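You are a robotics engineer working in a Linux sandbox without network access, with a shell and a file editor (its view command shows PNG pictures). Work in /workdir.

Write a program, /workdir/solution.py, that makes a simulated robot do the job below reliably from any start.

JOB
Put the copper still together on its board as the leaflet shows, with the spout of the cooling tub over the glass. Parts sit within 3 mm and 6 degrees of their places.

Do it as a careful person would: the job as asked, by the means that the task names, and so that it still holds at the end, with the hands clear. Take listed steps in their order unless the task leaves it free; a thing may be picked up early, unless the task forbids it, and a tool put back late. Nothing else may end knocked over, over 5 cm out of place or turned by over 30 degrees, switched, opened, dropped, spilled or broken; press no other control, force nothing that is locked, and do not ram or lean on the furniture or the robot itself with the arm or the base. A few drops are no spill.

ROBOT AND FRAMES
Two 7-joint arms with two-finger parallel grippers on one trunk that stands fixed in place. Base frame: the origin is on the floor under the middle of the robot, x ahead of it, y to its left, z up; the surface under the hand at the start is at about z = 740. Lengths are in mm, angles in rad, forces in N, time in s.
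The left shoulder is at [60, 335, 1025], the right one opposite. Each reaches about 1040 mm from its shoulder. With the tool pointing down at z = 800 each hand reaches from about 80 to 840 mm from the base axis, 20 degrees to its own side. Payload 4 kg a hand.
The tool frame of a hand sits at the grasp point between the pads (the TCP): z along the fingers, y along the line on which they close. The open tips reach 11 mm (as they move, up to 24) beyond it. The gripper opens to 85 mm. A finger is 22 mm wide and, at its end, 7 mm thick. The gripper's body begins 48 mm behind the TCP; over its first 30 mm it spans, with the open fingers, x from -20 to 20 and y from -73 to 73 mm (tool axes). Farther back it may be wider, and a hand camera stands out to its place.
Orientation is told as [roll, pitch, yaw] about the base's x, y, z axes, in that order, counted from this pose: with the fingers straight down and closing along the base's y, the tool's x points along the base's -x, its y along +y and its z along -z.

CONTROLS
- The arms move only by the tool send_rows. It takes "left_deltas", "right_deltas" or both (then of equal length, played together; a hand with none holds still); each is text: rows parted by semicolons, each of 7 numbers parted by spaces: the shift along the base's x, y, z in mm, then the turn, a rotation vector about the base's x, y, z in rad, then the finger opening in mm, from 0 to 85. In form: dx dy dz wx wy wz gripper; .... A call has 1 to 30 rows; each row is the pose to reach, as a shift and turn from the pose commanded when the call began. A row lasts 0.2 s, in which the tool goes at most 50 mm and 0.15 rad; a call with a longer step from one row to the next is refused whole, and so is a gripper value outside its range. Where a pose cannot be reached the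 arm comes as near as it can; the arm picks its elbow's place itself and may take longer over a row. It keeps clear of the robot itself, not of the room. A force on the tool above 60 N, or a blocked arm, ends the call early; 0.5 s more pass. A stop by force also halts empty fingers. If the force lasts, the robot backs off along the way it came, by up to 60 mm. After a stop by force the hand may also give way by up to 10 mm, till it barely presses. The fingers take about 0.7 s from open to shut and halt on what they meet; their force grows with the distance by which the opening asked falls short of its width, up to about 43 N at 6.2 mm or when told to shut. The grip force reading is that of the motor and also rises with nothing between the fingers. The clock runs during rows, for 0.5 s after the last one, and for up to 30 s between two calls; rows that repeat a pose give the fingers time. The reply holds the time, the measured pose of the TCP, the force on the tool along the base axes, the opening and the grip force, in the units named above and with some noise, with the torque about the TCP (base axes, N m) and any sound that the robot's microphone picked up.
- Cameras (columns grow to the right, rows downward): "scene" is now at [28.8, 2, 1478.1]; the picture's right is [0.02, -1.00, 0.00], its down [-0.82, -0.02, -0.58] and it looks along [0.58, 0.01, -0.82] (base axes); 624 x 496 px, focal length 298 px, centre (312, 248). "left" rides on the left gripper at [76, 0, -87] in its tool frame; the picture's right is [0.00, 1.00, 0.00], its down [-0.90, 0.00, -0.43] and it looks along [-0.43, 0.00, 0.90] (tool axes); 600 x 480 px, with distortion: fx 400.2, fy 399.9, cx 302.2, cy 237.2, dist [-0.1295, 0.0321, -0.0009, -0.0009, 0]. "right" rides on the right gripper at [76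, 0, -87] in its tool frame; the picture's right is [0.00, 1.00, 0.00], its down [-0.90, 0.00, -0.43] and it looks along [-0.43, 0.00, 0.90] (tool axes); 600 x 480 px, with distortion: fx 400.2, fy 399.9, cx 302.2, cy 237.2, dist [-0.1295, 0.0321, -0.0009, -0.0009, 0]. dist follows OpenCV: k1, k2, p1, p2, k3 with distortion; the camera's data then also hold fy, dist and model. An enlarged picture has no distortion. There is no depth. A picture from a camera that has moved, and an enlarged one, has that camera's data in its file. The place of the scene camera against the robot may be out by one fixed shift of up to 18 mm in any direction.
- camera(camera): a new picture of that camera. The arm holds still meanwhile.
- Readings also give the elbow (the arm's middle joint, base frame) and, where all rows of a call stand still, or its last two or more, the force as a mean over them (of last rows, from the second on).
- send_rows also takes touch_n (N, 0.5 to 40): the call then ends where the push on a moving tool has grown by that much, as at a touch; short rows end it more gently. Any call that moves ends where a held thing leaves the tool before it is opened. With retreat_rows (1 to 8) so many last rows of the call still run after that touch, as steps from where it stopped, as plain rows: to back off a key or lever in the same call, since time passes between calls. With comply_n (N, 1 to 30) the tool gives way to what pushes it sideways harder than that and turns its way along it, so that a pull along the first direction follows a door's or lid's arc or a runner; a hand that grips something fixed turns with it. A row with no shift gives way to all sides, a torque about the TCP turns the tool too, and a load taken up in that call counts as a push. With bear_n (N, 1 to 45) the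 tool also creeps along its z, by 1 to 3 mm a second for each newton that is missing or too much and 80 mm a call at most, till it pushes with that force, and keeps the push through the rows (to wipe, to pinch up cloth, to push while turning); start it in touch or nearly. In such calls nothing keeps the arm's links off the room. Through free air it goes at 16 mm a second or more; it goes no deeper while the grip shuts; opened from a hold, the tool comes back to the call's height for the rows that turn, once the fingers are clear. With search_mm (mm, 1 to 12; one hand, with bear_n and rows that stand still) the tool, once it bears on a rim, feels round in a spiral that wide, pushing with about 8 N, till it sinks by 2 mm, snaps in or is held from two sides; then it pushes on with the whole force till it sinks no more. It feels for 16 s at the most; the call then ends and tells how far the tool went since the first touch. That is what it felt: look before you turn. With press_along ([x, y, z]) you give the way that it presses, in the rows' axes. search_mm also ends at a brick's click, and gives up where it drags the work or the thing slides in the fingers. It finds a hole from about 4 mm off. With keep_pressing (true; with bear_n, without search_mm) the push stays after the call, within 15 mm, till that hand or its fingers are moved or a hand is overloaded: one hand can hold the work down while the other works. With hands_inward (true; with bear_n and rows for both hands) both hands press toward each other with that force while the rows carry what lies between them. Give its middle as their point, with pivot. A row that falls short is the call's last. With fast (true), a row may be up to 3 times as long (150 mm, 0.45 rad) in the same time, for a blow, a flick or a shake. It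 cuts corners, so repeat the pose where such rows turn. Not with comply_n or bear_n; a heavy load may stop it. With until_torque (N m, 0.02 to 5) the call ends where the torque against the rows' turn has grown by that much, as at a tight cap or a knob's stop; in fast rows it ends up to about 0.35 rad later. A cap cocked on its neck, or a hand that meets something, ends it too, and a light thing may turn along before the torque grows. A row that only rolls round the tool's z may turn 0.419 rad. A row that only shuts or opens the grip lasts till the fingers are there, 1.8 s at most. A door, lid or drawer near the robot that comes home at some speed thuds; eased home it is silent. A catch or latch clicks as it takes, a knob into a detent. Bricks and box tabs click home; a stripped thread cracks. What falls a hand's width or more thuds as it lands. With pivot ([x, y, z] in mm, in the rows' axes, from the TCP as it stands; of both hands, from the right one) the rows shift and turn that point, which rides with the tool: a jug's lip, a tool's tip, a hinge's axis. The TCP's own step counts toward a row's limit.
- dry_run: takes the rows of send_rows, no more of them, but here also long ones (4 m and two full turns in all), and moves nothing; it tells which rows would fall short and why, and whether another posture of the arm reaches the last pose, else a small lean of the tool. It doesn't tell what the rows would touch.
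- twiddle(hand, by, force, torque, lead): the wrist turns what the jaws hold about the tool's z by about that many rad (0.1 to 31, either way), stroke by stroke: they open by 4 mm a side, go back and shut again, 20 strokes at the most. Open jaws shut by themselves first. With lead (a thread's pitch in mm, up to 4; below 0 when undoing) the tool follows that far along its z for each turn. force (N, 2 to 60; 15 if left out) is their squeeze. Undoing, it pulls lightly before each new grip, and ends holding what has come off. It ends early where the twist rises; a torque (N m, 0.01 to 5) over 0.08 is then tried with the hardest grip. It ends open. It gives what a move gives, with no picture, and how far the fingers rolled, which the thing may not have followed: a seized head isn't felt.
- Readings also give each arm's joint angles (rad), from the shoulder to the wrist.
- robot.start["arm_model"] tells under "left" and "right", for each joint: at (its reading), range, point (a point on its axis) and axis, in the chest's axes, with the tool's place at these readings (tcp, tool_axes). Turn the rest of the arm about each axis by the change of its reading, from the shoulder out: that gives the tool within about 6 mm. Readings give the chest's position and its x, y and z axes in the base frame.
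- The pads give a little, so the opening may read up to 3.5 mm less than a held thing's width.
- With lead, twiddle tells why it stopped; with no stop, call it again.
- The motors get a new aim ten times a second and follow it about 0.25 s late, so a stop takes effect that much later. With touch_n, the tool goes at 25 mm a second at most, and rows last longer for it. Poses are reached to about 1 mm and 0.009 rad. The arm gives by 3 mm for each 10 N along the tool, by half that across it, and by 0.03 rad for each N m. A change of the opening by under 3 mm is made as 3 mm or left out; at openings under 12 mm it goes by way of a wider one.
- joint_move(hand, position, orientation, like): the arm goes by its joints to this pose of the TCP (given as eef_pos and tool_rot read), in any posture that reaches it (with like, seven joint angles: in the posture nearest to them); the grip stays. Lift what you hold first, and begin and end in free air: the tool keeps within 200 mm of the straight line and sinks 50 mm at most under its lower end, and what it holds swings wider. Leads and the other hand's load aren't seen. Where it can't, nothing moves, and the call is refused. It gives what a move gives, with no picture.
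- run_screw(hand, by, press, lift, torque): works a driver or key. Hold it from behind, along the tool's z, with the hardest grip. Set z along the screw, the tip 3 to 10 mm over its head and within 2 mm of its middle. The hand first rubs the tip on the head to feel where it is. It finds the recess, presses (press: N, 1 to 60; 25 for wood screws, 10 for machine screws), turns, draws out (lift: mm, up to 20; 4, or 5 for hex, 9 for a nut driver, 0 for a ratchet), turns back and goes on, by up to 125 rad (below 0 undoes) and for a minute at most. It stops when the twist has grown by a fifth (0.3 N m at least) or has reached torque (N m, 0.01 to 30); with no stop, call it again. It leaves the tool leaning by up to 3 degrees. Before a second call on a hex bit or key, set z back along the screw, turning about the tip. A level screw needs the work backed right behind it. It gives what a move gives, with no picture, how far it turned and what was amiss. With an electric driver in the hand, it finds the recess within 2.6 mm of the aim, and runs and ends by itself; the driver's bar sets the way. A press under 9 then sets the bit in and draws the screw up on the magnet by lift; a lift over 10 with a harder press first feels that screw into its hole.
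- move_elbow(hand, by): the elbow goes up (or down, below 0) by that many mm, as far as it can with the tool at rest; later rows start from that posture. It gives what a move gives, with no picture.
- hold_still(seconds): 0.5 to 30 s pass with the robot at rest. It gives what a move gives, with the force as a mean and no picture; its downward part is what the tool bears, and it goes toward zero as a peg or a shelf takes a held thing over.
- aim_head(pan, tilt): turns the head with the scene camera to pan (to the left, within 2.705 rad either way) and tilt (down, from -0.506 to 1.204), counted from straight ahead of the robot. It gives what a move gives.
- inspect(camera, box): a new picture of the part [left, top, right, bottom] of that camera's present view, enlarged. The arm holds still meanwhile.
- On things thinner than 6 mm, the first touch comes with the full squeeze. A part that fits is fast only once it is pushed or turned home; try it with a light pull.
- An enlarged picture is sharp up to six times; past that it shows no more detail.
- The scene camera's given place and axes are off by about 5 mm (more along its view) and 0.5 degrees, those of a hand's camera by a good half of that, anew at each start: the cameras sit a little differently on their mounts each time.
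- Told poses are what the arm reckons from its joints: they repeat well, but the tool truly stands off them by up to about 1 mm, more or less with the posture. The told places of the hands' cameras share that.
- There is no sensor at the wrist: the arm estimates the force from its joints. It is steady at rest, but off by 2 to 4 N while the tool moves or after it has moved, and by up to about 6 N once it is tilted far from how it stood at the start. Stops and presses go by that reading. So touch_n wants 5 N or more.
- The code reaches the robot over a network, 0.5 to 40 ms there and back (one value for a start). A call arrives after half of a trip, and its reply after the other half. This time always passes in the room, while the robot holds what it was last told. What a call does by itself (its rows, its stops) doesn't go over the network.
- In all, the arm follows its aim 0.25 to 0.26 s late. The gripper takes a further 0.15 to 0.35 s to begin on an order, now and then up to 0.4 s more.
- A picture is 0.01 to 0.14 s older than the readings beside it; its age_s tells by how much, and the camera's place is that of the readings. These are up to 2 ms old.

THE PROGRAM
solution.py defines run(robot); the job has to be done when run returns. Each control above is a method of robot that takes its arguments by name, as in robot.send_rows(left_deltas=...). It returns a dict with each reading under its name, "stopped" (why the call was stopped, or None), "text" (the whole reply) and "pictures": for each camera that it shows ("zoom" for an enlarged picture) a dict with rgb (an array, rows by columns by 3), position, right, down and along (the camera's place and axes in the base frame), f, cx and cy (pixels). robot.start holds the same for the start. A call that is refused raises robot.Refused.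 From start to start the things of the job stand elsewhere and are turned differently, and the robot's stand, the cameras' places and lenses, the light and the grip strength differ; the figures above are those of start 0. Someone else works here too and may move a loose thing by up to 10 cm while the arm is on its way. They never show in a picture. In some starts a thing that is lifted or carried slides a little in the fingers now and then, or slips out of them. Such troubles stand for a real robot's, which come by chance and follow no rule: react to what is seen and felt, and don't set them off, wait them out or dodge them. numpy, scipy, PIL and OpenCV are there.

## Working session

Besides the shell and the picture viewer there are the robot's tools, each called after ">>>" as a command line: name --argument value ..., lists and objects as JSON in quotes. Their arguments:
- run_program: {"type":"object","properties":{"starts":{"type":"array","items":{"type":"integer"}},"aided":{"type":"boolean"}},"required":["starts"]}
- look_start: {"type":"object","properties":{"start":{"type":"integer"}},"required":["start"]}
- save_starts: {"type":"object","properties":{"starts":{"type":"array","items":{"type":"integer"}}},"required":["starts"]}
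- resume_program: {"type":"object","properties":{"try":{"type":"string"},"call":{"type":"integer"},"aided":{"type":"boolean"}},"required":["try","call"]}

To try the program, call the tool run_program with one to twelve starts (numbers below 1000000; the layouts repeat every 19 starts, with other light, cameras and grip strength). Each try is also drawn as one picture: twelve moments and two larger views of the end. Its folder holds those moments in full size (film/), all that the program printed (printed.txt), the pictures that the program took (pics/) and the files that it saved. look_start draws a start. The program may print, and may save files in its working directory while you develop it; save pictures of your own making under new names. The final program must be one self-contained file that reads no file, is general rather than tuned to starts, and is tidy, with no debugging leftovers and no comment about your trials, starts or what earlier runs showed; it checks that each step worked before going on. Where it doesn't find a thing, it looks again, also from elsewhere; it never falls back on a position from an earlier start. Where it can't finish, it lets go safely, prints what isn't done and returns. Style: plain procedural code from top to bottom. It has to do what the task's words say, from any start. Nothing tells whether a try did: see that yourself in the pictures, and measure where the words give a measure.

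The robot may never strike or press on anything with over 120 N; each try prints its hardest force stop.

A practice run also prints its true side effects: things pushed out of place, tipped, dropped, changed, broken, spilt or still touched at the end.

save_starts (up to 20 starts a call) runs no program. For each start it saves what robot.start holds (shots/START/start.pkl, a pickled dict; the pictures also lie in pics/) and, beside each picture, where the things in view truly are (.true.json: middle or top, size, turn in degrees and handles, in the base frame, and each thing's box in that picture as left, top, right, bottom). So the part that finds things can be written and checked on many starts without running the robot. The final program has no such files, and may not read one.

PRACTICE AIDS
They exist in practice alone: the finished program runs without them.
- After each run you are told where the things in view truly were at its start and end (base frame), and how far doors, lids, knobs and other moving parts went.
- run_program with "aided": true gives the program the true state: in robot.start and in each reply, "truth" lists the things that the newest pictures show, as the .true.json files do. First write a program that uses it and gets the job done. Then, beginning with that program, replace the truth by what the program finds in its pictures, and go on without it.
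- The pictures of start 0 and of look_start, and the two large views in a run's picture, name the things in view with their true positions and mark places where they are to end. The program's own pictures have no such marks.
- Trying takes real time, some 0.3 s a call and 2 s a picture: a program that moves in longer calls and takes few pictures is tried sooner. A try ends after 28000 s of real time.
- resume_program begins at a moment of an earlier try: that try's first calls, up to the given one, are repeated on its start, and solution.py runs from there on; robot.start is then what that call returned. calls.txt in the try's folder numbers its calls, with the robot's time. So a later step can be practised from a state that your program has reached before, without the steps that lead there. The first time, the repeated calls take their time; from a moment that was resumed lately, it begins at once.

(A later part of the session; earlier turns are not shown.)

```bash
cd /workdir && cat src/b_vision.py
```

```text
# ---------------------------------------------------------------- matching meshes to pictures

mounts = {name: np.eye(4) for name in ("scene", "left", "right")}
greys = {}
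table = {}


def told_pose(picture):
    pose = frame(picture["position"])
    pose[:3, :3] = Rotation.from_matrix(np.c_[picture["right"], picture["down"], picture["along"]]).as_matrix()
    return pose


def make_view(picture, camera, blockers=(), scale=1.0):
    """What the matching needs of an undistorted picture; blockers are (mesh, pose) that may hide things in it."""
    rgb = np.asarray(picture["rgb"], np.float32)
    if scale < 1:
        rgb = cv2.resize(rgb, None, fx=scale, fy=scale, interpolation=cv2.INTER_AREA)
    smooth = cv2.GaussianBlur(rgb, (0, 0), 0.9)
    tone = cv2.transform(np.log(smooth + 25), np.float32([[1 / 3, 1 / 3, 1 / 3], [1.2, -1.2, 0], [0.4, 0.4, -0.8]]))
    gx, gy = cv2.Sobel(tone, -1, 1, 0, scale=1 / 8), cv2.Sobel(tone, -1, 0, 1, scale=1 / 8)
    tensor = np.dstack([(gx * gx).sum(2), (gx * gy).sum(2), (gy * gy).sum(2)])
    return dict(camera=camera, told=told_pose(picture), f=picture["f"] * scale, size=np.array(rgb.shape[1::-1]),
                centre=np.array([picture["cx"], picture["cy"]]) * scale - 0.5, level=np.log(smooth + 6),
                tensor=tensor, grain=float(np.sqrt(np.median(tensor[..., 0] + tensor[..., 2]))),
                blockers=list(blockers), picture=picture)


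def eye(view):
    return view["told"] @ mounts[view["camera"]]


def pixels(view, local):
    return view["centre"] + view["f"] * local[..., :2] / np.maximum(local[..., 2:], 1.0)


def within(view, at, border=3):
    inside = (at > border) & (at < view["size"] - 1 - border)
    return inside[..., 0] & inside[..., 1]


def sample(image, at):
    return cv2.remap(image, np.float32(at), None, cv2.INTER_LINEAR)


def facing(mesh, pose):
    """Which quads face a camera, the mesh's pose being given in that camera's frame."""
    return np.sum(mesh["normals"] * (inv(pose)[:3, 3] - mesh["points"][mesh["quads"][:, 0]]), 1) > 0


def hidden(local, bodies):
    """Which of these points, in a camera's frame, lie behind one of the (mesh, pose in that frame)."""
    ray = local[:, :2] / local[:, 2:]
    out = np.zeros(len(local), bool)
    for mesh, pose in bodies:
        middle = place(pose, mesh["middle"])
        if norm(np.cross(unit(local), middle), axis=1).min() > mesh["radius"]:
            continue
        corner = place(pose, mesh["points"])[mesh["quads"]]
        flat = corner[..., :2] / np.maximum(corner[..., 2:], 1.0)
        low, high = flat.min(1), flat.max(1)
        keep = np.flatnonzero(facing(mesh, pose) & (corner[..., 2].min(1) > 5)
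                              & (high > ray.min(0)).all(1) & (low < ray.max(0)).all(1))
        low, high = low[keep], high[keep]
        i, k = np.nonzero((ray[:, :1] > low[:, 0]) & (ray[:, :1] < high[:, 0])
                          & (ray[:, 1:] > low[:, 1]) & (ray[:, 1:] < high[:, 1]))
        k = keep[k]
        a = flat[k] - ray[i, None]
        b = np.roll(a, -1, 1)
        inside = (a[..., 0] * b[..., 1] - a[..., 1] * b[..., 0] < 1e-12).all(1)
        normal = mesh["normals"][k] @ pose[:3, :3].T
        share = np.sum(normal * corner[k, 0], 1) / np.minimum(np.sum(normal * local[i], 1), -1e-9)
        out[i[inside & ((1 - share) * local[i, 2] > 1.0)]] = True
    return out


def shown(points, mesh, pose, view, others, framed):
    """Which of these points of the mesh the view shows; unless framed, they may lie beyond its border."""
    to_eye = inv(eye(view))
    local = place(to_eye @ pose, points)
    keep = (local[:, 2] > 20) & (within(view, pixels(view, local)) | (not framed))
    if keep.any():
        bodies = [(mesh, pose), *others, *view["blockers"]] if framed else [(mesh, pose)]
        keep[keep] = ~hidden(local[keep], [(m, to_eye @ p) for m, p in bodies])
    return keep


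def outline(mesh, pose, view, others=(), count=500, framed=True):
    """Points on the edges of the mesh that this view shows, with their tangents, in the mesh's frame."""
    local = inv(eye(view)) @ pose
    front = facing(mesh, local)[mesh["sides"]]
    ends = mesh["points"][mesh["edges"][(front[:, 0] != front[:, 1]) | (mesh["sharp"] & front.any(1))]]
    flat = pixels(view, place(local, ends))
    length = np.clip(norm(flat[:, 1] - flat[:, 0], axis=1), 1e-6, 900)
    if framed:
        length *= (flat.max(1) > 0).all(1) & (flat.min(1) < view["size"]).all(1)
    total = np.cumsum(length)
    marks = np.arange(0.5, total[-1], max(2.0, total[-1] / count))
    k = np.searchsorted(total, marks)
    points = ends[k, 0] + ((total[k] - marks) / length[k])[:, None] * (ends[k, 1] - ends[k, 0])
    keep = shown(points, mesh, pose, view, others, framed)
    return points[keep], unit(ends[k, 1] - ends[k, 0])[keep]


def surface(mesh, pose, view, others=(), count=400, framed=True):
    """Spots of the mesh that this view shows, evenly spread in the picture, and what they are made of."""
    spots, quads = mesh["spots"][:3 * count], mesh["spot_quads"][:3 * count]
    frontal = np.sum(mesh["normals"][quads] * unit((inv(pose) @ eye(view))[:3, 3] - spots), 1)
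    keep = frontal > np.linspace(0.05, 1, len(spots))
    keep[keep] = shown(spots[keep], mesh, pose, view, others, framed)
    return spots[keep], mesh["stuff"][quads[keep]]


def across(view, local, points, tangents):
    """The pixels of outline points and the unit normals of the outline there."""
    at = pixels(view, place(local, points))
    along = unit(pixels(view, place(local, points + 0.1 * tangents)) - at)
    return at, np.stack([-along[:, 1], along[:, 0]], 1)


def strength(view, at, normal):
    """The slope of the picture along these normals, and from 0 to 1 how clear an edge that is."""
    xx, xy, yy = np.moveaxis(sample(view["tensor"], at), -1, 0)
    nx, ny = np.moveaxis(normal.astype(np.float32), -1, 0)
    square = nx * nx * xx + 2 * nx * ny * xy + ny * ny * yy
    slope = np.sqrt(np.maximum(square - 3 * (xx + yy - square), 0))
    return slope, slope ** 2 / (slope ** 2 + (2.0 * view["grain"] + 1e-4) ** 2) * (0.6 + 0.4 * slope / (slope + 0.04))


def edges_near(view, at, normal, span):
    """For each outline point the offsets of the four best edges along its normal, and their weights."""
    steps = np.arange(-span - 1, span + 2.0)
    slope, clear = strength(view, at[:, None] + steps[:, None] * normal[:, None], normal[:, None])
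    before, here, after = slope[:, :-2], slope[:, 1:-1], slope[:, 2:]
    weight = clear[:, 1:-1] * ((here > before) & (here >= after))
    offset = steps[1:-1] + 0.5 * (after - before) / np.maximum(2 * here - before - after, 1e-9)
    best = np.argsort(-weight, 1)[:, :4]
    weight = np.take_along_axis(weight, best, 1)
    return np.take_along_axis(offset, best, 1) * (weight > 0), weight


def fit(mesh, pose, views, slack, others=(), spans=(8, 4, 3), about=None, cameras=None):
    """Draws the pose onto the edges in the views, held back by the six slacks along and about a frame's axes.

    Cameras that are named with slacks of their own get their mounts corrected along with it.
    """
    about = pose if about is None else about
    cameras = cameras or {}
    slacks = np.concatenate([slack, *cameras.values()]) + 1e-6
    offset, before = inv(about) @ pose, dict(mounts)
    change = np.zeros(len(slacks))
    for span in spans:
        rows, offsets, weights = [], [], []
        for view in views:
            points, tangents = outline(mesh, pose, view, others)
            if len(points) < 8:
                continue
            to_eye = inv(eye(view))
            at, normal = across(view, to_eye @ pose, points, tangents)
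            local = place(to_eye @ pose, points)
            pull = np.c_[normal, -np.sum(normal * local[:, :2], 1) / local[:, 2]] * view["f"] / local[:, 2:]
            turned = pull @ (to_eye @ pose @ inv(offset))[:3, :3]
            rows.append(np.hstack([turned, np.cross(place(offset, points), turned)]
                                  + [np.c_[pull, np.cross(local, pull)] * -float(name == view["camera"])
                                     for name in cameras]))
            found, weight = edges_near(view, at, normal, span)
            offsets.append(found)
            weights.append(weight)
        if not rows:
            break
        rows, offsets, weights = np.vstack(rows), np.vstack(offsets), np.vstack(weights)
        step = np.zeros(len(slacks))
        for width in np.geomspace(span / 2, max(0.8, span / 5), 8):
            miss = offsets - (rows @ step)[:, None]
            trust = weights * np.exp(-0.5 * (miss / width) ** 2)
            trust /= (trust.sum(1, keepdims=True) + 0.15) * (3 * width) ** 2
            step += np.linalg.solve(rows.T @ (rows * trust.sum(1, keepdims=True)) + np.diag(slacks ** -2),
                                    rows.T @ (trust * miss).sum(1) - (change + step) / slacks ** 2)
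        change += step
        pose = about @ frame(change[:3], change[3:6]) @ offset
        for name, part in zip(cameras, change[6:].reshape(-1, 6)):
            mounts[name] = before[name] @ frame(part[:3], part[3:])
    return pose


def grid(low, high, step):
    return np.stack(np.meshgrid(np.arange(low[0], high[0], step), np.arange(low[1], high[1], step), [TABLE],
                                indexing="ij"), -1)[:, :, 0]


def on_table(spots, border=0):
    return (np.abs(place(inv(table["pose"]), spots)[..., :2]) < table["half"] - border).all(-1)


def table_spots(step):
    spots = grid((50, -1000), (1200, 1000), step)
    return spots[on_table(spots)]


def learn_table(view):
    """The rectangle of the table top, from where the view shows its grey."""
    spots = grid((50, -1000), (1200, 1000), 4)
    at = pixels(view, place(inv(eye(view)), spots))
    red, light, blue = np.moveaxis(sample(view["level"], at) - greys[view["camera"]], -1, 0)
    bare = within(view, at) & (np.hypot(red - light, light - blue) < 0.11) & (light > -0.4) & (light < 0.3)
    bare = cv2.morphologyEx(bare.astype(np.uint8), cv2.MORPH_OPEN, np.ones((7, 7), np.uint8))
    labels = cv2.connectedComponents(cv2.dilate(bare, np.ones((5, 5), np.uint8)))[1] * bare
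    top = labels == 1 + np.argmax(np.bincount(labels.ravel(), minlength=2)[1:])
    middle, size, angle = cv2.minAreaRect(spots[top, :2].astype(np.float32))
    table.update(pose=frame((*middle, TABLE), (0, 0, np.radians(angle))), half=np.array(size) / 2)


def learn_grey(views):
    """The colour that the table has in this camera: the commonest one where the table should be."""
    levels = []
    for view in views:
        at = pixels(view, place(inv(eye(view)), grid((280, -480), (800, 480), 8)))
        levels.append(sample(view["level"], at)[within(view, at)])
    levels = np.vstack(levels)
    levels = levels[levels[:, 0] - levels[:, 2] <= np.percentile(levels[:, 0] - levels[:, 2], 25) + 0.2]
    greys[views[0]["camera"]] = np.median(levels, 0)


def ramp(values, low, high):
    return np.clip((values - low) / (high - low), 0, 1)


def tints(view):
    """For each pixel and each stuff, from 0 to 1, how well the colour suits it."""
    if "tints" not in view:
        red, light, blue = np.moveaxis(view["level"] - greys[view["camera"]], -1, 0)
        warm, yellow = red - light, light - blue
        hue, vivid = np.degrees(np.arctan2(yellow, warm)), np.hypot(warm, yellow)
        dull, metal = ramp(vivid, 0.3, 0.18), ramp(vivid, 0.12, 0.25)
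        green = cv2.GaussianBlur(yellow - 1.2 * warm, (0, 0), 1.5)
        view["tints"] = np.dstack([
            metal * ramp(hue, 15, 25) * ramp(hue, 56, 48),
            metal * ramp(hue, 57, 64) * ramp(hue, 98, 88),
            metal * ramp(hue, 45, 50) * ramp(hue, 70, 62),
            dull * ramp(light, -0.3, -0.5),
            dull * ramp(light, 0.1, 0.3),
            dull * ramp(light, -0.9, -0.6),
            dull * ramp(green, 0.015, 0.045) * ramp(light, 0.55, 0.4) * ramp(light, -0.6, -0.4),
            ramp(light, -0.3, -0.6) * ramp(green, 0.12, 0.25) * ramp(warm, 0.1, 0)])
    return view["tints"]


def unexplained(view, others):
    """The tints without those that the known things account for."""
    left = [np.ascontiguousarray(layer) for layer in np.moveaxis(tints(view), -1, 0)]
    for mesh, pose in others:
        local = inv(eye(view)) @ pose
        corner = place(local, mesh["points"])[mesh["quads"]]
        keep = facing(mesh, local) & (corner[..., 2].min(1) > 20)
        for quad, stuff in zip(np.round(pixels(view, corner[keep])).astype(np.int32), mesh["stuff"][keep]):
            cv2.fillConvexPoly(left[stuff], quad, 0.0)
    return np.dstack(left)


def tint_at(layers, at, stuff):
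    height, width, depth = layers.shape
    x, y = (at[..., 0] + 0.5).astype(np.int32), (at[..., 1] + 0.5).astype(np.int32)
    inside = (x >= 0) & (x < width) & (y >= 0) & (y < height)
    return layers.take(((y * width + x) * depth + stuff) * inside) * inside


def shifted_pixels(view, pose, points, shifts):
    """The pixels of the points (rows) under each shift (columns) of their pose."""
    to_eye = inv(eye(view))
    x, y, z = np.float32(place(to_eye @ pose, points).T)[:, :, None] + np.float32(to_eye[:3, :3] @ shifts.T)[:, None]
    scale = float(view["f"]) / np.maximum(z, 1)
    return cv2.merge([x * scale + float(view["centre"][0]), y * scale + float(view["centre"][1])])


def edge_scores(mesh, pose, view, shifts, others=(), framed=True):
    """How well the mesh's edges lie on the picture's, for each shift of the pose."""
    points, tangents = outline(mesh, pose, view, others, 200, framed)
    if len(points) < 12:
        return np.zeros(len(shifts))
    normal = across(view, inv(eye(view)) @ pose, points, tangents)[1][:, None]
    return np.concatenate([strength(view, shifted_pixels(view, pose, points, some), normal)[1].mean(0)
                           for some in np.array_split(shifts, len(shifts) // 4000 + 1)])


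def match(mesh, pose, view, others=()):
    """How well edges and colours bear out the mesh at this pose, and the share of it that the view shows."""
    points, tangents = outline(mesh, pose, view, others)
    spots, stuff = surface(mesh, pose, view, others)
    if len(points) < 12 or len(spots) < 5:
        return 0.0, 0.0, 0.0
    local = inv(eye(view)) @ pose
    offsets, weights = edges_near(view, *across(view, local, points, tangents), 3)
    edges = (weights * np.exp(-0.5 * (offsets / 1.2) ** 2)).max(1).mean()
    colour = tint_at(tints(view), pixels(view, place(local, spots)), stuff).mean()
    return edges, colour, len(spots) / len(surface(mesh, pose, view, framed=False)[0])


def rescaled(view, middle, per_mm):
    """The view at no more than so many pixels per mm at that point."""
    now = view["f"] / max(place(inv(eye(view)), middle)[2], 60)
    scale = 2 ** (np.round(2 * np.log2(per_mm / now)) / 2)
    if scale >= 1:
        return view
    if scale not in view:
        view[scale] = make_view(view["picture"], view["camera"], view["blockers"], scale)
    return view[scale]


def search(mesh, attitudes, spots, step, view, others):
    """The best (score, pose) of the mesh in one of these attitudes at one of these spots, a step apart."""
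    spots = spots[within(view, pixels(view, place(inv(eye(view)), spots + mesh["middle"][2] * UP)))]
    if not len(spots):
        return 0.0, None
    coarse = rescaled(view, spots.mean(0), 1.7 / step)
    layers = unexplained(coarse, others)
    lens = eye(view)[:3, 3]
    cell = 0.25 * norm(lens - spots.mean(0))
    width = int(2 * mesh["radius"] * coarse["f"] / norm(lens - spots.mean(0))) + 3
    at = pixels(coarse, place(inv(eye(view)), spots + mesh["middle"][2] * UP))
    plenty = tint_at(cv2.blur(layers, (width, width)), at[:, None], np.arange(8)) > 0.03
    found = []
    for attitude in attitudes:
        frontal = mesh["normals"][mesh["spot_quads"][:600]] @ attitude[:3, :3].T @ unit(lens - spots.mean(0))
        chosen = np.flatnonzero(frontal > np.linspace(0.1, 1, 600))[:80]
        stuff = mesh["stuff"][mesh["spot_quads"][chosen]]
        left = spots[plenty[:, np.bincount(stuff).argmax()]]
        total = np.zeros(len(left))
        for first, last, least in ((0, 4, 0.2), (4, 16, 0.35), (16, 80, 0.45)):
            if len(left) and first < len(chosen):
                at = shifted_pixels(coarse, attitude, mesh["spots"][chosen[first:last]], left)
                total = total + tint_at(layers, at, stuff[first:last, None]).sum(0)
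                keep = total > least * len(chosen[:last])
                left, total = left[keep], total[keep]
        cells = np.floor(left[:, :2] / cell) @ [1, 1000]
        for number in np.unique(cells):
            near, colour = left[cells == number], total[cells == number] / len(chosen)
            middle = near[np.argmax(colour)]
            scores = colour * edge_scores(mesh, frame(middle) @ attitude, coarse, near - middle, framed=False)
            found.append((scores.max(), frame(near[np.argmax(scores)]) @ attitude))
    tried, best = [], (0.0, None)
    for score, pose in sorted(found, key=lambda item: -item[0]):
        if len(tried) < 6 and not any(np.all(np.less(gap(pose, other), (4 * step, 0.3))) for other in tried):
            tried.append(pose)
            level = frame(pose[:3, 3])
            pose = fit(mesh, pose, [coarse], (2 * step, 2 * step, 0, 0, 0, 0.1), others, (4, 3), level)
            fine = rescaled(view, pose[:3, 3], 3.4 / step)
            pose = fit(mesh, pose, [fine], (step, step, 0, 0, 0, 0.05), others, (4, 3), level)
            edges, colour, share = match(mesh, pose, fine, others)
            best = max(best, (edges * colour * min(1.0, 1.5 * share), pose), key=lambda item: item[0])
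    return best
```

```bash
cd /workdir && cat src/c_motion.py
```

```text
# ---------------------------------------------------------------- the arms and the room they have

SIDES = {"left": 1, "right": -1}
DOWN = np.diag([-1.0, 1.0, -1.0])
UPPER_ARM, FOREARM, WRIST = 420.8, 314.3, 309.5
MAP_CORNER, MAP_SIZE, MAP_CELL = np.array([-200.0, -1200.0]), (800, 1200), 2.0

readings = {}
aims = {}
openings = {hand: 85.0 for hand in SIDES}
things = {}
held = {}
missing = {}


class Trouble(Exception):
    """A step did not go as planned and has to be taken up anew."""


def kind(name):
    return name.rstrip(" 12")


def mesh_of(name):
    return MESHES[kind(name)]


def bodies(*without):
    return [(mesh_of(name), pose) for name, pose in things.items() if name not in without]


def hand_poses(positions, angles):
    positions, angles = np.broadcast_arrays(np.asarray(positions, float), np.asarray(angles, float))
    poses = np.tile(np.eye(4), positions.shape[:-1] + (1, 1))
    poses[..., :3, :3] = Rotation.from_euler("xyz", angles.reshape(-1, 3)).as_matrix().reshape(angles.shape + (3,)) @ DOWN
    poses[..., :3, 3] = positions
    return poses


def tool(hand):
    return hand_poses(readings[hand + "_eef_pos"], readings[hand + "_tool_rot"])


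def shoulder(hand):
    return np.add(readings["chest position"], (60, 335 * SIDES[hand], 0))


def posture(hand, poses):
    """Elbow, wrist, their span from the shoulder, and the wrist's bend and roll, with the elbow up."""
    camera, ahead = poses[..., :3, 0], poses[..., :3, 2]
    wrist = poses[..., :3, 3] - WRIST * ahead
    span = norm(wrist - shoulder(hand), axis=-1, keepdims=True)
    way = (wrist - shoulder(hand)) / span
    along = np.clip((UPPER_ARM ** 2 - FOREARM ** 2 + span ** 2) / (2 * span), 0, UPPER_ARM)
    elbow = shoulder(hand) + along * way + np.sqrt(UPPER_ARM ** 2 - along ** 2) * unit(UP - way * way[..., 2:])
    back = unit(elbow - wrist)
    bend = np.arccos(np.clip(-np.sum(back * ahead, -1), -1, 1))
    roll = np.arctan2(np.sum(np.cross(back, camera) * ahead, -1), -np.sum(back * camera, -1))
    return elbow, wrist, span[..., 0], bend, roll


def strain(hand, poses):
    """A cost that grows toward the limits of the arm and is infinite beyond them."""
    _, _, span, bend, roll = posture(hand, poses)
    cost = (3 * ramp(span, 670, 725) ** 2 + 3 * ramp(span, 330, 255) ** 2 + 3 * ramp(bend, 1.7, 2.0) ** 2
            + 3 * ramp(bend, 0.6, 0.25) ** 2 + 3 * ramp(np.abs(roll), 1.6, 2.8) ** 2)
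    return np.where((span > 255) & (span < 725) & (bend > 0.25) & (bend < 2.0) & (np.abs(roll) < 2.8), cost, np.inf)


def map_cells(points):
    cells = ((points[..., :2] - MAP_CORNER) / MAP_CELL).astype(np.int32)
    return np.clip(cells[..., 0], 0, MAP_SIZE[0] - 1) * MAP_SIZE[1] + np.clip(cells[..., 1], 0, MAP_SIZE[1] - 1)


def height_maps(margins, *without):
    """The height of whatever stands at each spot or within each margin of it; beyond the table all is shunned."""
    spots = grid(MAP_CORNER, MAP_CORNER + MAP_CELL * np.array(MAP_SIZE), 10 * MAP_CELL)
    beside = ~on_table(spots, -90) & (spots[..., 0] > 150)
    heights = np.where(beside, np.where(spots[..., 0] > table["pose"][0, 3] + 250, 1500, TABLE + 200), TABLE)
    heights = np.kron(np.float32(heights), np.ones((10, 10), np.float32))
    for mesh, pose in bodies(*without):
        points = place(pose, np.vstack([mesh["spots"], mesh["points"]]))
        np.maximum.at(heights.reshape(-1), map_cells(points), np.float32(points[:, 2]))
    return [cv2.dilate(heights, cv2.getStructuringElement(cv2.MORPH_ELLIPSE, (2 * int(margin / MAP_CELL) + 1,) * 2))
            for margin in margins]


def hand_points(closed, opened, load=None):
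    """Points on the hand, and on a (mesh, pose in the hand) that it carries, in the tool's frame."""
    grip = fingers(round(closed), round(opened))
    points = [grip["points"], grip["spots"][:700], HAND["points"], HAND["spots"][:400]]
    if load is not None:
        points.append(place(load[1], np.vstack([load[0]["spots"][:500], load[0]["points"][::5]])))
    return np.vstack(points)


def rises(hand, poses, points, maps):
    """For each height map, by how much each pose would have to rise for the hand and the arm to be clear."""
    elbow, wrist = posture(hand, poses)[:2]
    share = np.linspace(0, 1, 14)[:, None]
    links = np.concatenate([wrist[:, None] + share * (elbow - wrist)[:, None],
                            elbow[:, None] + share * (shoulder(hand) - elbow[:, None])], 1)
    side = unit(np.cross(UP, wrist - shoulder(hand)))[:, None]
    links = np.concatenate([links + side * y - UP * z for y, z in ((-70, 20), (-35, 55), (0, 60), (35, 55), (70, 20))], 1)
    every = np.concatenate([points @ np.swapaxes(poses[:, :3, :3], 1, 2) + poses[:, None, :3, 3], links], 1)
    cells = map_cells(every)
    return np.array([(heights.take(cells) - every[..., 2]).max(1) for heights in maps])


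def routes(hand, goal):
    """Ways from the hand's pose to the goal that clear all known things, the lowest first."""
    start = aims[hand]
    load = (mesh_of(held[hand][0]), held[hand][1]) if hand in held else None
    points = hand_points(openings[hand], openings[hand], load)
    maps = height_maps((4, 12, 24))
    share = np.linspace(0, 1, 81)[:, None]
    a, b = (Rotation.from_matrix(pose[:3, :3] @ DOWN).as_euler("xyz") for pose in (start, goal))
    line = start[:3, 3] + share * (goal[:3, 3] - start[:3, 3])
    now = -SIDES[hand] * readings[hand + "_joint angles"][6]
    options = []
    for turns in (0, -1, 1):
        plain = hand_poses(line, a + share * (b - a + (0, 0, turns * TURN)))
        for bulge in (0, -70, -140, -220, 70, 140):
            poses = plain.copy()
            out = (posture(hand, poses)[1] - shoulder(hand))[:, :2]
            far = norm(out, axis=1, keepdims=True)
            ends = far[0] + share * (far[-1] - far[0])
            wanted = np.clip(far + bulge * np.sin(np.pi * share), np.minimum(ends, 360), np.maximum(ends, 640))
            poses[:, :2, 3] += out / far * (wanted - far)
            rolls = np.unwrap(posture(hand, poses)[4])
            rolls += TURN * np.round((now - rolls[0]) / TURN)
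            if abs(rolls[-1]) > np.pi:
                continue
            moves = norm(np.diff(poses[:, :2] @ np.array([(90, 0, 0, 1), (-90, 0, 0, 1)]).T, axis=0), axis=1)
            gone = np.r_[0, np.cumsum(moves.max(1))]
            free = np.minimum(gone, gone[-1] - gone)
            tight, middling, wide = rises(hand, poses, points, maps) + poses[:, 2, 3]
            need = np.where(free < 15, tight + 2, np.where(free < 50, middling + 10, wide + (20 if load else 35)))
            need[[0, -1]] = start[2, 3], goal[2, 3]
            need = np.minimum(np.maximum.accumulate(need), np.maximum.accumulate(need[::-1])[::-1])
            poses[:, 2, 3] = np.max(need - 1.5 * np.maximum(np.abs(gone - gone[:, None]) - 8, 0), 1)
            span, bend = posture(hand, poses)[2:4]
            if span.max() < 728 and span.min() > 250 and bend.max() < 2.02:
                options.append((poses[:, 2, 3].mean() + 0.15 * abs(bulge) + 200 * ramp(bend.min(), 0.4, 0.1), poses))
    return [poses for _, poses in sorted(options, key=lambda option: option[0])]


def rows_along(start, poses, step):
    """Poses a row apart that lead from the start through the given ones."""
    poses = np.concatenate([start[None], poses])
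    turns = Rotation.from_matrix(poses[:, :3, :3])
    effort = np.maximum(norm(np.diff(poses[:, :3, 3], axis=0), axis=1), (turns[1:] * turns[:-1].inv()).magnitude() * 280)
    effort = np.r_[0, np.cumsum(effort / step + 1e-6)]
    marks = np.linspace(0, effort[-1], int(np.ceil(effort[-1])) + 1)[1:]
    rows = np.tile(np.eye(4), (len(marks), 1, 1))
    rows[:, :3, :3] = Slerp(effort, turns)(marks).as_matrix()
    rows[:, :3, 3] = np.stack([np.interp(marks, effort, poses[:, k, 3]) for k in range(3)], 1)
    return rows


def rows_text(start, rows, opening):
    turns = Rotation.from_matrix(rows[:, :3, :3] @ start[:3, :3].T).as_rotvec()
    for before, turn in zip(turns, turns[1:]):
        if norm(turn - before) > np.pi:
            turn -= TURN * unit(turn)
    numbers = np.c_[rows[:, :3, 3] - start[:3, 3], turns, np.full(len(rows), opening)]
    return ";".join(" ".join("%.4f" % number for number in row) for row in numbers)


def send(robot, hand, rows, **options):
    opening = 0.0 if hand in held else openings[hand]
    readings.update(robot.send_rows(**{hand + "_deltas": rows_text(aims[hand], rows, opening)}, **options))
    reached = not readings["stopped"] and np.all(np.less(gap(tool(hand), rows[-1]), (5, 0.05)))
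    aims[hand] = between(rows[-1], tool(hand), 0.15) if reached else tool(hand)
    if hand in held and ("left the tool" in (readings["stopped"] or "") or readings[hand + "_gripper_width"] < 2):
        name, pose = held.pop(hand)
        missing[name] = place(tool(hand) @ pose, mesh_of(name)["middle"])
        raise Trouble("the %s slipped out of the fingers" % name)
    return reached


def pause(robot):
    readings.update(robot.hold_still(seconds=0.5))


def follow(robot, hand, poses, step, **options):
    """Moves through the poses; tells whether the last one was reached."""
    rows = rows_along(aims[hand], np.reshape(poses, (-1, 4, 4)), step)
    return all(send(robot, hand, some, **options) for some in np.array_split(rows, np.ceil(len(rows) / 21)))


def rise(robot, hand, by, step=10):
    return follow(robot, hand, raised(aims[hand], by), step)


def set_fingers(robot, hand, opening):
    openings[hand] = opening
    send(robot, hand, aims[hand][None])
    pause(robot)


def travel(robot, hand, goal):
    """Takes the hand to the goal: straight up, across over all things, and straight down."""
    if np.all(np.less(gap(aims[hand], goal), (0.5, 0.005))):
        return
    for poses in routes(hand, goal)[:3]:
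        rows = rows_along(aims[hand], np.concatenate([poses, goal[None]]), 38)
        rows = rows[np.unique(np.linspace(0, len(rows) - 1, 30).round().astype(int))]
        if "every row is in reach" in robot.dry_run(**{hand + "_deltas": rows_text(aims[hand], rows, 40)})["text"]:
            break
    else:
        raise Trouble("no way for the %s hand" % hand)
    for leg in (poses[0], poses, goal):
        if np.size(leg) > 16 or gap(aims[hand], leg)[0] > 1:
            if not follow(robot, hand, leg, 26 if hand in held else 38):
                raise Trouble("the %s hand was stopped on its way" % hand)


def rest_pose(hand):
    return hand_poses((230, 700 * SIDES[hand], TABLE + 355), (0, 0, 3.4 * SIDES[hand]))


def park(robot, *hands):
    for hand in hands:
        if gap(tool(hand), rest_pose(hand))[0] > 10:
            travel(robot, hand, rest_pose(hand))


def use(robot, hand):
    park(robot, *[other for other in SIDES if other != hand])
```

```bash
cd /workdir && cat src/d_looking.py src/e_steps.py
```

```text
# ---------------------------------------------------------------- looking

lenses = {}

# What to search for, large things first: name, step in mm, and the turns to try.
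SEARCHES = {
    "board": (6, np.arange(0, 360, 5)), "leaflet": (10, np.arange(-135, -44, 3)),
    "bottle 1": (6, [0]), "bottle 2": (6, [0]),
    "pipe rest": (4, np.arange(0, 360, 6)), "thermometer rest": (3, np.arange(0, 90, 15)),
    "tub": (3, [0]), "boiler": (3, [0]), "coil": (3, [0, 90, 180, 270]), "head": (3, [0]),
    "neck": (3, np.arange(0, 360, 4)), "tripod 1": (3, np.arange(0, 120, 10)), "tripod 2": (3, np.arange(0, 120, 10)),
    "burner": (2.5, [0]), "sieve": (2.5, [0]), "thermometer": (2.5, [0]), "glass": (2.5, [0])}
FIXTURES = ("leaflet", "bottle 1", "bottle 2", "pipe rest", "thermometer rest")
ROUND = ("burner", "boiler", "sieve", "head", "glass")
# Parts that may stand in a rest, and how high above the table they are then.
RESTS = {"neck": ("pipe rest", 8.0), "thermometer": ("thermometer rest", 5.2)}


def scene_view(robot):
    """The whole table from the head, put together from enlarged pictures."""
    park(robot, *SIDES)
    whole = robot.camera(camera="scene")["pictures"]["scene"]
    centre, size, f = np.array([whole["cx"], whole["cy"]]), np.array(whole["rgb"].shape[1::-1]), 900.0
    low = np.maximum(centre + whole["f"] * np.array([-1.15, -0.62]), 0)
    high = np.minimum(centre + whole["f"] * np.array([1.15, 0.46]), size)
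    zoom = f / whole["f"]
    rgb = np.zeros((*((high - low) * zoom).astype(int)[::-1], 3), np.uint8)
    centre = (centre - low) * zoom
    counts = np.ceil((high - low) * zoom / size - 0.15).astype(int)
    xs, ys = (np.linspace(low[k], high[k], counts[k] + 1) for k in (0, 1))
    tiles = [robot.inspect(camera="scene", box=[int(max(x0 - 2, 0)), int(max(y0 - 2, 0)), int(min(x1 + 3, size[0])),
                                                int(min(y1 + 3, size[1]))])["pictures"]["zoom"]
             for x0, x1 in zip(xs, xs[1:]) for y0, y1 in zip(ys, ys[1:])]
    for tile in [whole] + tiles:
        scale = f / tile["f"]
        shift = centre - 0.5 - scale * (np.array([tile["cx"], tile["cy"]]) - 0.5)
        cv2.warpAffine(np.ascontiguousarray(tile["rgb"]), np.c_[scale * np.eye(2), shift], rgb.shape[1::-1], rgb,
                       cv2.INTER_CUBIC, cv2.BORDER_TRANSPARENT)
    return make_view(dict(whole, rgb=rgb, f=f, cx=centre[0], cy=centre[1]), "scene")


def hand_view(robot, hand, points=None):
    """A picture from the hand, enlarged to these points if any are given."""
    pause(robot)
    lens = lenses[hand]
    size = np.array(lens["rgb"].shape[1::-1])
    middle, half = size / 2, size / 2
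    if points is not None:
        local = place(inv(tool(hand) @ lens["mount"] @ mounts[hand]), points)
        ray = np.clip(local[:, :2] / np.maximum(local[:, 2:], 10), -1, 1)
        square = np.sum(ray ** 2, 1, keepdims=True)
        at = lens["f"] * ray * (1 + lens["dist"][0] * square + lens["dist"][1] * square ** 2) + (lens["cx"], lens["cy"])
        low, high = np.clip([at.min(0), at.max(0)], 0, size)
        half = half * np.clip(np.max((high - low + 50) / size), 0.25, 1)
        middle = np.clip((low + high) / 2, half, size - half)
    picture = robot.inspect(camera=hand, box=np.r_[middle - half, middle + half].round().astype(int).tolist())
    width = round(readings[hand + "_gripper_width"])
    return make_view(picture["pictures"]["zoom"], hand, [(fingers(max(width - 1, 0), width + 2), tool(hand))])


def viewpoint(hand, target, distance, roll=0.0):
    """The cost and the pose of the easiest look at the target, with the wrist's roll near the given one."""
    yaws, leans = np.meshgrid(np.linspace(0, TURN, 24, endpoint=False), np.linspace(-0.6, 0.6, 7))
    poses = hand_poses((0, 0, 0), np.stack([0 * yaws, leans, yaws], -1).reshape(-1, 3))
    poses[:, :3, 3] = target - place(poses @ lenses[hand]["mount"], distance * unit(np.array([0, -0.12, 1])))
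    lift = np.maximum(rises(hand, poses, hand_points(85, 85), height_maps([30]))[0] + 30, 0)
    poses[:, 2, 3] += lift
    cost = strain(hand, poses) + 6 * leans.ravel() ** 2 + lift / 20 + 3 * (posture(hand, poses)[4] - roll) ** 2
    return cost.min(), poses[np.argmin(cost)]


def look_at(robot, target, distance, roll=0.0, hands=tuple(SIDES)):
    """Brings the better placed hand over the target and returns its name."""
    options = [(*viewpoint(hand, target, distance, roll), hand) for hand in hands]
    cost, pose, hand = min(options, key=lambda option: option[0] + norm(tool(option[2])[:2, 3] - target[:2]) / 300)
    if np.isinf(cost):
        raise Trouble("no hand can look there")
    use(robot, hand)
    travel(robot, hand, pose)
    return hand


def shifts_within(reach, step, axes=np.eye(3)[:2]):
    marks = np.arange(-np.ceil(reach / step), np.ceil(reach / step) + 1) * step
    return np.stack(np.meshgrid(marks, marks), -1).reshape(-1, 2) @ axes


def home_in(mesh, guesses, shifts, view, others, slack, about=None):
    """The pose that suits the view best, starting from the best of the guesses under any of the shifts."""
    middle = place(guesses[0], mesh["middle"])
    coarse = rescaled(view, middle, 1.2)
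    scores = np.array([edge_scores(mesh, guess, coarse, shifts, others) for guess in guesses])
    scores *= 1 - 0.1 * norm(shifts, axis=1) / (norm(shifts, axis=1).max() + 1)
    k, j = np.unravel_index(np.argmax(scores), scores.shape)
    pose = frame(shifts[j]) @ guesses[k]
    for scaled, spans in ((coarse, (4, 3)), (rescaled(view, middle, 4.0), (5, 3, 3))):
        pose = fit(mesh, pose, [scaled], slack, others, spans, frame(pose[:3, 3]) if about is None else about)
    return pose


def score_in(view, mesh, pose, others):
    edges, colour, share = match(mesh, pose, rescaled(view, place(pose, mesh["middle"]), 2.5), others)
    return edges * colour * min(1.0, 4 * share)


def turned(pose, degrees):
    """The pose turned about the vertical through its origin by each of these angles."""
    return [frame(pose[:3, 3]) @ spin(a) @ frame(-pose[:3, 3]) @ pose for a in np.radians(degrees)]


def track(name, view, reach=8, degrees=(0,), others=None):
    """Corrects the pose of a thing that stands about where it is thought to; tells whether it was seen there."""
    mesh, others = mesh_of(name), bodies(name) if others is None else others
    slack = (2, 2, 0, 0, 0, 0 if name in ROUND else 0.03)
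    pose = home_in(mesh, turned(things[name], degrees), shifts_within(reach, 1.2), view, others, slack)
    if score_in(view, mesh, pose, others) < 0.33:
        return False
    things[name] = pose
    return True


def seek(name, view, spots=None):
    """Searches the view for a thing that stands upright on the table; tells whether it was found."""
    step, degrees = SEARCHES[name]
    spots = table_spots(step) if spots is None else spots
    score, pose = search(mesh_of(name), [spin(a) for a in np.radians(degrees)], spots, step, view, bodies(name))
    if score < (0.2 if name in FIXTURES[:3] else 0.46 if name in ("burner", "thermometer") else 0.36):
        return False
    things[name] = pose
    rest, height = RESTS.get(name, (None, 0))
    if rest in things and gap(things[rest], pose)[0] < 15:
        pose[:3, 3] = things[rest][:3, 3] + height * UP
    return True


def find(robot, name):
    """Looks for a missing thing: around the place where it was last, from the head, and then all over the table."""
    step = SEARCHES[name][0]
    last = missing.get(name, table["pose"][:3, 3]) * (1, 1, 0) + TABLE * UP
    for roll in (0, 2):
        hand = look_at(robot, last, 400, roll)
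        spots = table_spots(step)
        if seek(name, hand_view(robot, hand), spots[norm(spots - last, axis=1) < 200]):
            return
    if not seek(name, scene_view(robot)):
        raise Trouble("the %s was not found" % name)


def calibrate(robot, scene):
    """Corrects all three cameras' mounts from pictures of the board taken with the hands turned several ways."""
    board, views = MESHES["board"], []
    for hand, side in SIDES.items():
        for roll in side * np.array([-2.1, -0.7, 0.7, 2.1]):
            middle = place(things["board"], (0, 0, 18))
            try:
                look_at(robot, middle + 40 * unit(shoulder(hand) - middle) * (1, 1, 0), 260, roll, [hand])
            except Trouble:
                continue
            views.append(hand_view(robot, hand))
            if hand not in greys:
                learn_grey(views[-1:])
            if not track("board", views[-1], 36 if len(views) == 1 else 10, (-3, -1.5, 0, 1.5, 3)):
                views.pop()
        if any(view["camera"] == hand for view in views):
            learn_grey([view for view in views if view["camera"] == hand])
    cameras = {hand: (3, 3, 3, 0.006, 0.006, 0.006) for hand in SIDES}
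    for per_mm, spans in ((0.4, (6, 4)), (0.8, (5, 3)), (4, (5, 3, 3))):
        scaled = [rescaled(view, things["board"][:3, 3], per_mm) for view in views]
        things["board"] = fit(board, things["board"], scaled, (3, 3, 0, 0, 0, 0.02), bodies("board"), spans,
                              cameras=cameras)
    before = eye(scene)
    seen = home_in(board, [things["board"]], shifts_within(40, 1.2), scene, [], (3, 3, 0, 0, 0, 0.02))
    mounts["scene"] = inv(scene["told"]) @ things["board"] @ inv(seen) @ before
    fit(board, things["board"], [scene], np.zeros(6), spans=(6, 4, 3), cameras={"scene": (12, 12, 12, 0.008, 0.008, 0.008)})
    for name, pose in things.items():
        if name != "board":
            middle = place(pose, mesh_of(name)["middle"])
            lens, moved = eye(scene)[:3, 3], place(eye(scene) @ inv(before), middle)
            shift = lens + (moved - lens) * (middle[2] - lens[2]) / (moved[2] - lens[2]) - middle
            things[name] = frame(shift) @ pose
    for name in things:
        if name != "board" and name not in FIXTURES[:3]:
            track(name, scene, 5)


def survey(robot):
    for hand in SIDES:
        picture = robot.start["pictures"][hand]
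        lenses[hand] = dict(picture, mount=inv(tool(hand)) @ told_pose(picture))
    table.update(pose=frame((600, 0, TABLE)), half=np.array([600, 1200]))
    for hand in SIDES:
        aims[hand] = tool(hand)
        rise(robot, hand, max(rest_pose(hand)[2, 3] - tool(hand)[2, 3], 0), 38)
    readings.update(robot.aim_head(pan=0.0, tilt=0.98))
    scene = scene_view(robot)
    learn_grey([scene])
    learn_table(scene)
    for name in SEARCHES:
        seek(name, scene)
    calibrate(robot, scene)


# ---------------------------------------------------------------- taking and placing

ANY = np.arange(0, 360, 15)
# The leaflet's order. For each part its place on the board, its turns there in degrees, and how deep it goes in.
SEATS = {
    "burner": ((-95, 0, 18), ANY, 6), "tripod 1": ((-95, 0, 18), (90, 210, 330), 8),
    "tripod 2": ((55, 0, 18), (60, 180, 300), 8), "boiler": ((-95, 0, 64.5), ANY, 7),
    "sieve": ((-95, 0, 134), ANY, 16.5), "head": ((-95, 0, 140.5), ANY, 10), "glass": ((133, 0, 18), ANY, 5),
    "tub": ((55, 0, 64.5), (0,), 7), "coil": ((55, 0, 76.7), (0,), 69.4), "neck": ((-20, 0, 168.4), (0,), 12.3),
    "thermometer": ((-69, 0, 255.8), (0,), 13)}
# What a part sits on, and the place of its seat or socket there.
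BEARERS = {
    "boiler": {"tripod 1": (0, 0, 46.5)}, "sieve": {"boiler": (0, 0, 69.5)}, "head": {"boiler": (0, 0, 76)},
    "tub": {"tripod 2": (0, 0, 46.5)}, "coil": {"tub": (0, 0, 12.2)},
    "neck": {"head": (0, 0, 61.5), "coil": (0, 0, 91.7)}, "thermometer": {"neck": (-49, 0, 87.4)}}
# Width between the pads, height of the lowest fingertip, the pads' distance from the axis and their slope,
# and the directions in degrees along which they may close.
GRIPS = {
    "burner": (45.5, 9, 0, 0, ANY[:12]), "tripod": (8.1, 33, 45.2, 0, ANY[(ANY % 120 > 40) & (ANY % 120 < 80)]),
    "boiler": (58, 70, 0, 0, ANY[:12]), "sieve": (13, 22, 0, 0, ANY[:12]), "head": (24, 59.5, 0, 0, ANY[:12]),
    "glass": (39, 18, 0, 0, ANY[:12]), "tub": (5.2, 56, 45.7, 0.05, ANY), "coil": (24, 86, 0, 0, ANY[:12]),
    "neck": (11.4, 60, 0, 0, (90,)), "thermometer": (30, 15, 0, 0, ANY[:12])}

built = []


def corners(mesh, pose):
    return place(pose, mesh["points"])


def seats(name):
    """The poses in which the part sits on the still as it stands."""
    at, degrees, _ = SEATS[name]
    pose = things["board"] @ frame(at)
    sockets = [place(things[bearer], socket) for bearer, socket in BEARERS.get(name, {}).items()]
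    if sockets:
        pose[:2, 3] = np.mean(sockets, 0)[:2]
    if len(sockets) == 2:
        pose[:3, :3] = spin(np.arctan2(*(sockets[1] - sockets[0])[1::-1]))[:3, :3]
    return np.array(turned(pose, degrees))


def grips(name):
    """The hand's poses in the part's frame that hold it well, and their costs."""
    width, low, radius, slope, degrees = GRIPS[kind(name)]
    leans = np.arange(-3, 4) * (0.1 if name == "neck" else 0.15)
    leaning = [hand_poses((0, 0, 0), (0, lean, 0)) @ frame((0, 0, (16 - 11 * np.sin(abs(lean))) / np.cos(lean) - tip(width)))
               for lean in leans]
    poses = [spin(a) @ frame((radius, 0, low + 16), (0, slope, 0)) @ spin(side * TURN / 4) @ pose
             for a in np.radians(degrees) for side in (1, -1) for pose in leaning]
    return np.array(poses), np.resize(10 * leans ** 2, len(poses))


def crowding(hand, poses, points, maps):
    near = rises(hand, poses, points, maps) > -1
    return np.where(near[0], np.inf, 4 * near[1] + 1.5 * near[2] + 0.5 * near[3])


def plan(name, goals, lift):
    """The cost, hand, grip and goal of the easiest way to take the part to one of the goals."""
    holds, costs = grips(name)
    width = GRIPS[kind(name)][0]
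    maps = height_maps((2, 6, 12, 20), name)
    options = []
    for hand in SIDES:
        taking, placing = things[name] @ holds, goals[:, None] @ holds
        cost = costs + strain(hand, taking) + strain(hand, raised(taking, 60))
        cost += crowding(hand, taking, hand_points(width, width + 18), maps)
        cost = cost + strain(hand, placing) + strain(hand, raised(placing, lift))
        cost += 0.15 * np.abs(posture(hand, placing)[4] - posture(hand, taking)[4])
        i, k = np.unravel_index(np.argsort(cost, None)[:1500], cost.shape)
        cost = cost[i, k] + crowding(hand, placing[i, k], hand_points(width, width + 10), maps)
        options.append((cost.min(), hand, holds[k[np.argmin(cost)]], goals[i[np.argmin(cost)]]))
    return min(options, key=lambda option: option[0])


def ease(robot, hand, goal, step=4.0, touch=10):
    """Goes gently to the goal, or until the hand touches something; tells how much higher it then is."""
    follow(robot, hand, goal, step, touch_n=touch)
    return tool(hand)[2, 3] - goal[2, 3]


def take(robot, hand, name, grip):
    mesh, (width, low) = mesh_of(name), GRIPS[kind(name)][:2]
    above = corners(mesh, things[name])[:, 2].max() - things[name][2, 3] - low + 25
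    use(robot, hand)
    openings[hand] = width + 18
    travel(robot, hand, raised(things[name] @ grip, above))
    for height, reach in ((above, 12), (0, 4)):
        if not track(name, hand_view(robot, hand, corners(mesh, things[name])), reach):
            missing[name] = things.pop(name)[:3, 3]
            raise Trouble("the %s is not where it was" % name)
        follow(robot, hand, raised(things[name] @ grip, height), 10)
        if height and ease(robot, hand, things[name] @ grip, 5, 8) > 3:
            raise Trouble("the fingers met something on their way to the %s" % name)
    pause(robot)
    before = inv(tool(hand)) @ things[name]
    set_fingers(robot, hand, 0)
    if abs(readings[hand + "_gripper_width"] - width) > 3.5:
        set_fingers(robot, hand, width + 18)
        raise Trouble("the fingers missed the %s" % name)
    openings[hand] = width
    held[hand] = name, before
    del things[name]
    rise(robot, hand, 20, 5)
    look_in_hand(robot, hand)


def look_in_hand(robot, hand):
    """Corrects how the held part sits in the fingers."""
    name, pose = held[hand]
    mesh = mesh_of(name)
    view = hand_view(robot, hand, corners(mesh, tool(hand) @ pose))
    guesses = [tool(hand) @ frame(turn=(0, a, 0)) @ pose for a in np.radians([0, -3, 3, -6, 6, -10, 10])]
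    shifts = shifts_within(6, 1.2, tool(hand)[:3, [0, 2]].T)
    firm = home_in(mesh, guesses[:1], shifts_within(0, 1), view, [], (0.3, 0.7, 0.15, 0.01, 0.002, 0.015), tool(hand))
    slid = home_in(mesh, guesses, shifts, view, [], (2, 0.7, 2, 0.01, 0.04, 0.015), tool(hand))
    scores = [score_in(view, mesh, pose, []) for pose in (firm, slid)]
    note("hand", name, scores, tool(hand), guesses[0], firm, slid)
    if max(scores) < 0.25:
        raise Trouble("the %s is not seen in the fingers" % name)
    held[hand] = name, inv(tool(hand)) @ (slid if scores[1] > 1.12 * scores[0] else firm)


def track_still(view, others=()):
    """Corrects the pose of the board with all that is built on it."""
    board = things["board"]
    whole = join(MESHES["board"], *[moved(mesh_of(name), inv(board) @ things[name]) for name in built])
    others = [*others, *bodies("board", *built)]
    pose = home_in(whole, [board], shifts_within(5, 1.2), view, others, (2, 2, 0, 0, 0, 0.01))
    if score_in(view, whole, pose, others) < 0.15:
        raise Trouble("the board is not where it was")
    for name in ["board"] + built:
        things[name] = pose @ inv(board) @ things[name]


def put_in(robot, hand, name, goal):
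    mesh, depth = mesh_of(name), SEATS[name][2]
    travel(robot, hand, raised(goal, depth + 20) @ inv(held[hand][1]))
    look_in_hand(robot, hand)
    track_still(hand_view(robot, hand), [(mesh, tool(hand) @ held[hand][1])])
    goal = min(seats(name), key=lambda seat: gap(seat, goal)[1])
    seated = goal @ inv(held[hand][1])
    follow(robot, hand, raised(seated, depth + 12), 8)
    follow(robot, hand, raised(seated, depth + 4), 8)
    pause(robot)
    if ease(robot, hand, raised(seated, -1.5), 2 if depth < 20 else 4, 12) > 4:
        raise Trouble("the %s did not go in" % name)
    pause(robot)
    things[name] = goal
    del held[hand]
    set_fingers(robot, hand, GRIPS[kind(name)][0] + 10)
    rise(robot, hand, 55)
    view = hand_view(robot, hand, corners(mesh, goal))
    things[name] = home_in(mesh, [goal], shifts_within(3, 1.2), view, bodies(name),
                           (1, 1, 0.5, 0.01, 0.01, 0 if name in ROUND else 0.02))
    built.append(name)


def find_turn(robot, name):
    mesh = mesh_of(name)
    hand = look_at(robot, place(things[name], mesh["middle"]), 200)
    view = hand_view(robot, hand, corners(mesh, things[name]))
    if not track(name, view, 12):
        missing[name] = things.pop(name)[:3, 3]
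        raise Trouble('gone')
    cheat(name)
    track(name, view, 3)


def add(robot, name):
    for _ in range(4):
        try:
            if not held:
                if name not in things:
                    find(robot, name)
                if name in ("tub", "coil", "thermometer"):
                    find_turn(robot, name)
                cost, hand, grip, goal = plan(name, seats(name), SEATS[name][2] + 30)
                if np.isinf(cost):
                    raise Trouble("no plan")
                take(robot, hand, name, grip)
            put_in(robot, hand, name, goal)
            return True
        except Trouble as trouble:
            print(trouble)
            if "slipped" in str(trouble):
                after_drop(robot, name)
                return False
            for side in SIDES:
                if gap(tool(side), rest_pose(side))[0] > 10:
                    rise(robot, side, 30)
    return False


def run(robot):
    readings.update(robot.start)
    survey(robot)
    for name in SEATS:
        if not add(robot, name):
            print("not done", name)
            break
    park(robot, *SIDES)


def after_drop(robot, name):
    for side in SIDES:
        if gap(tool(side), rest_pose(side))[0] > 10:
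            set_fingers(robot, side, 80)
            rise(robot, side, 40)
    last = missing[name] * (1, 1, 0) + (TABLE + 40) * UP
    for roll in (0, 2, -2):
        hand_view(robot, look_at(robot, last, 400, roll))
    scene_view(robot)
    note("drop", name)
```

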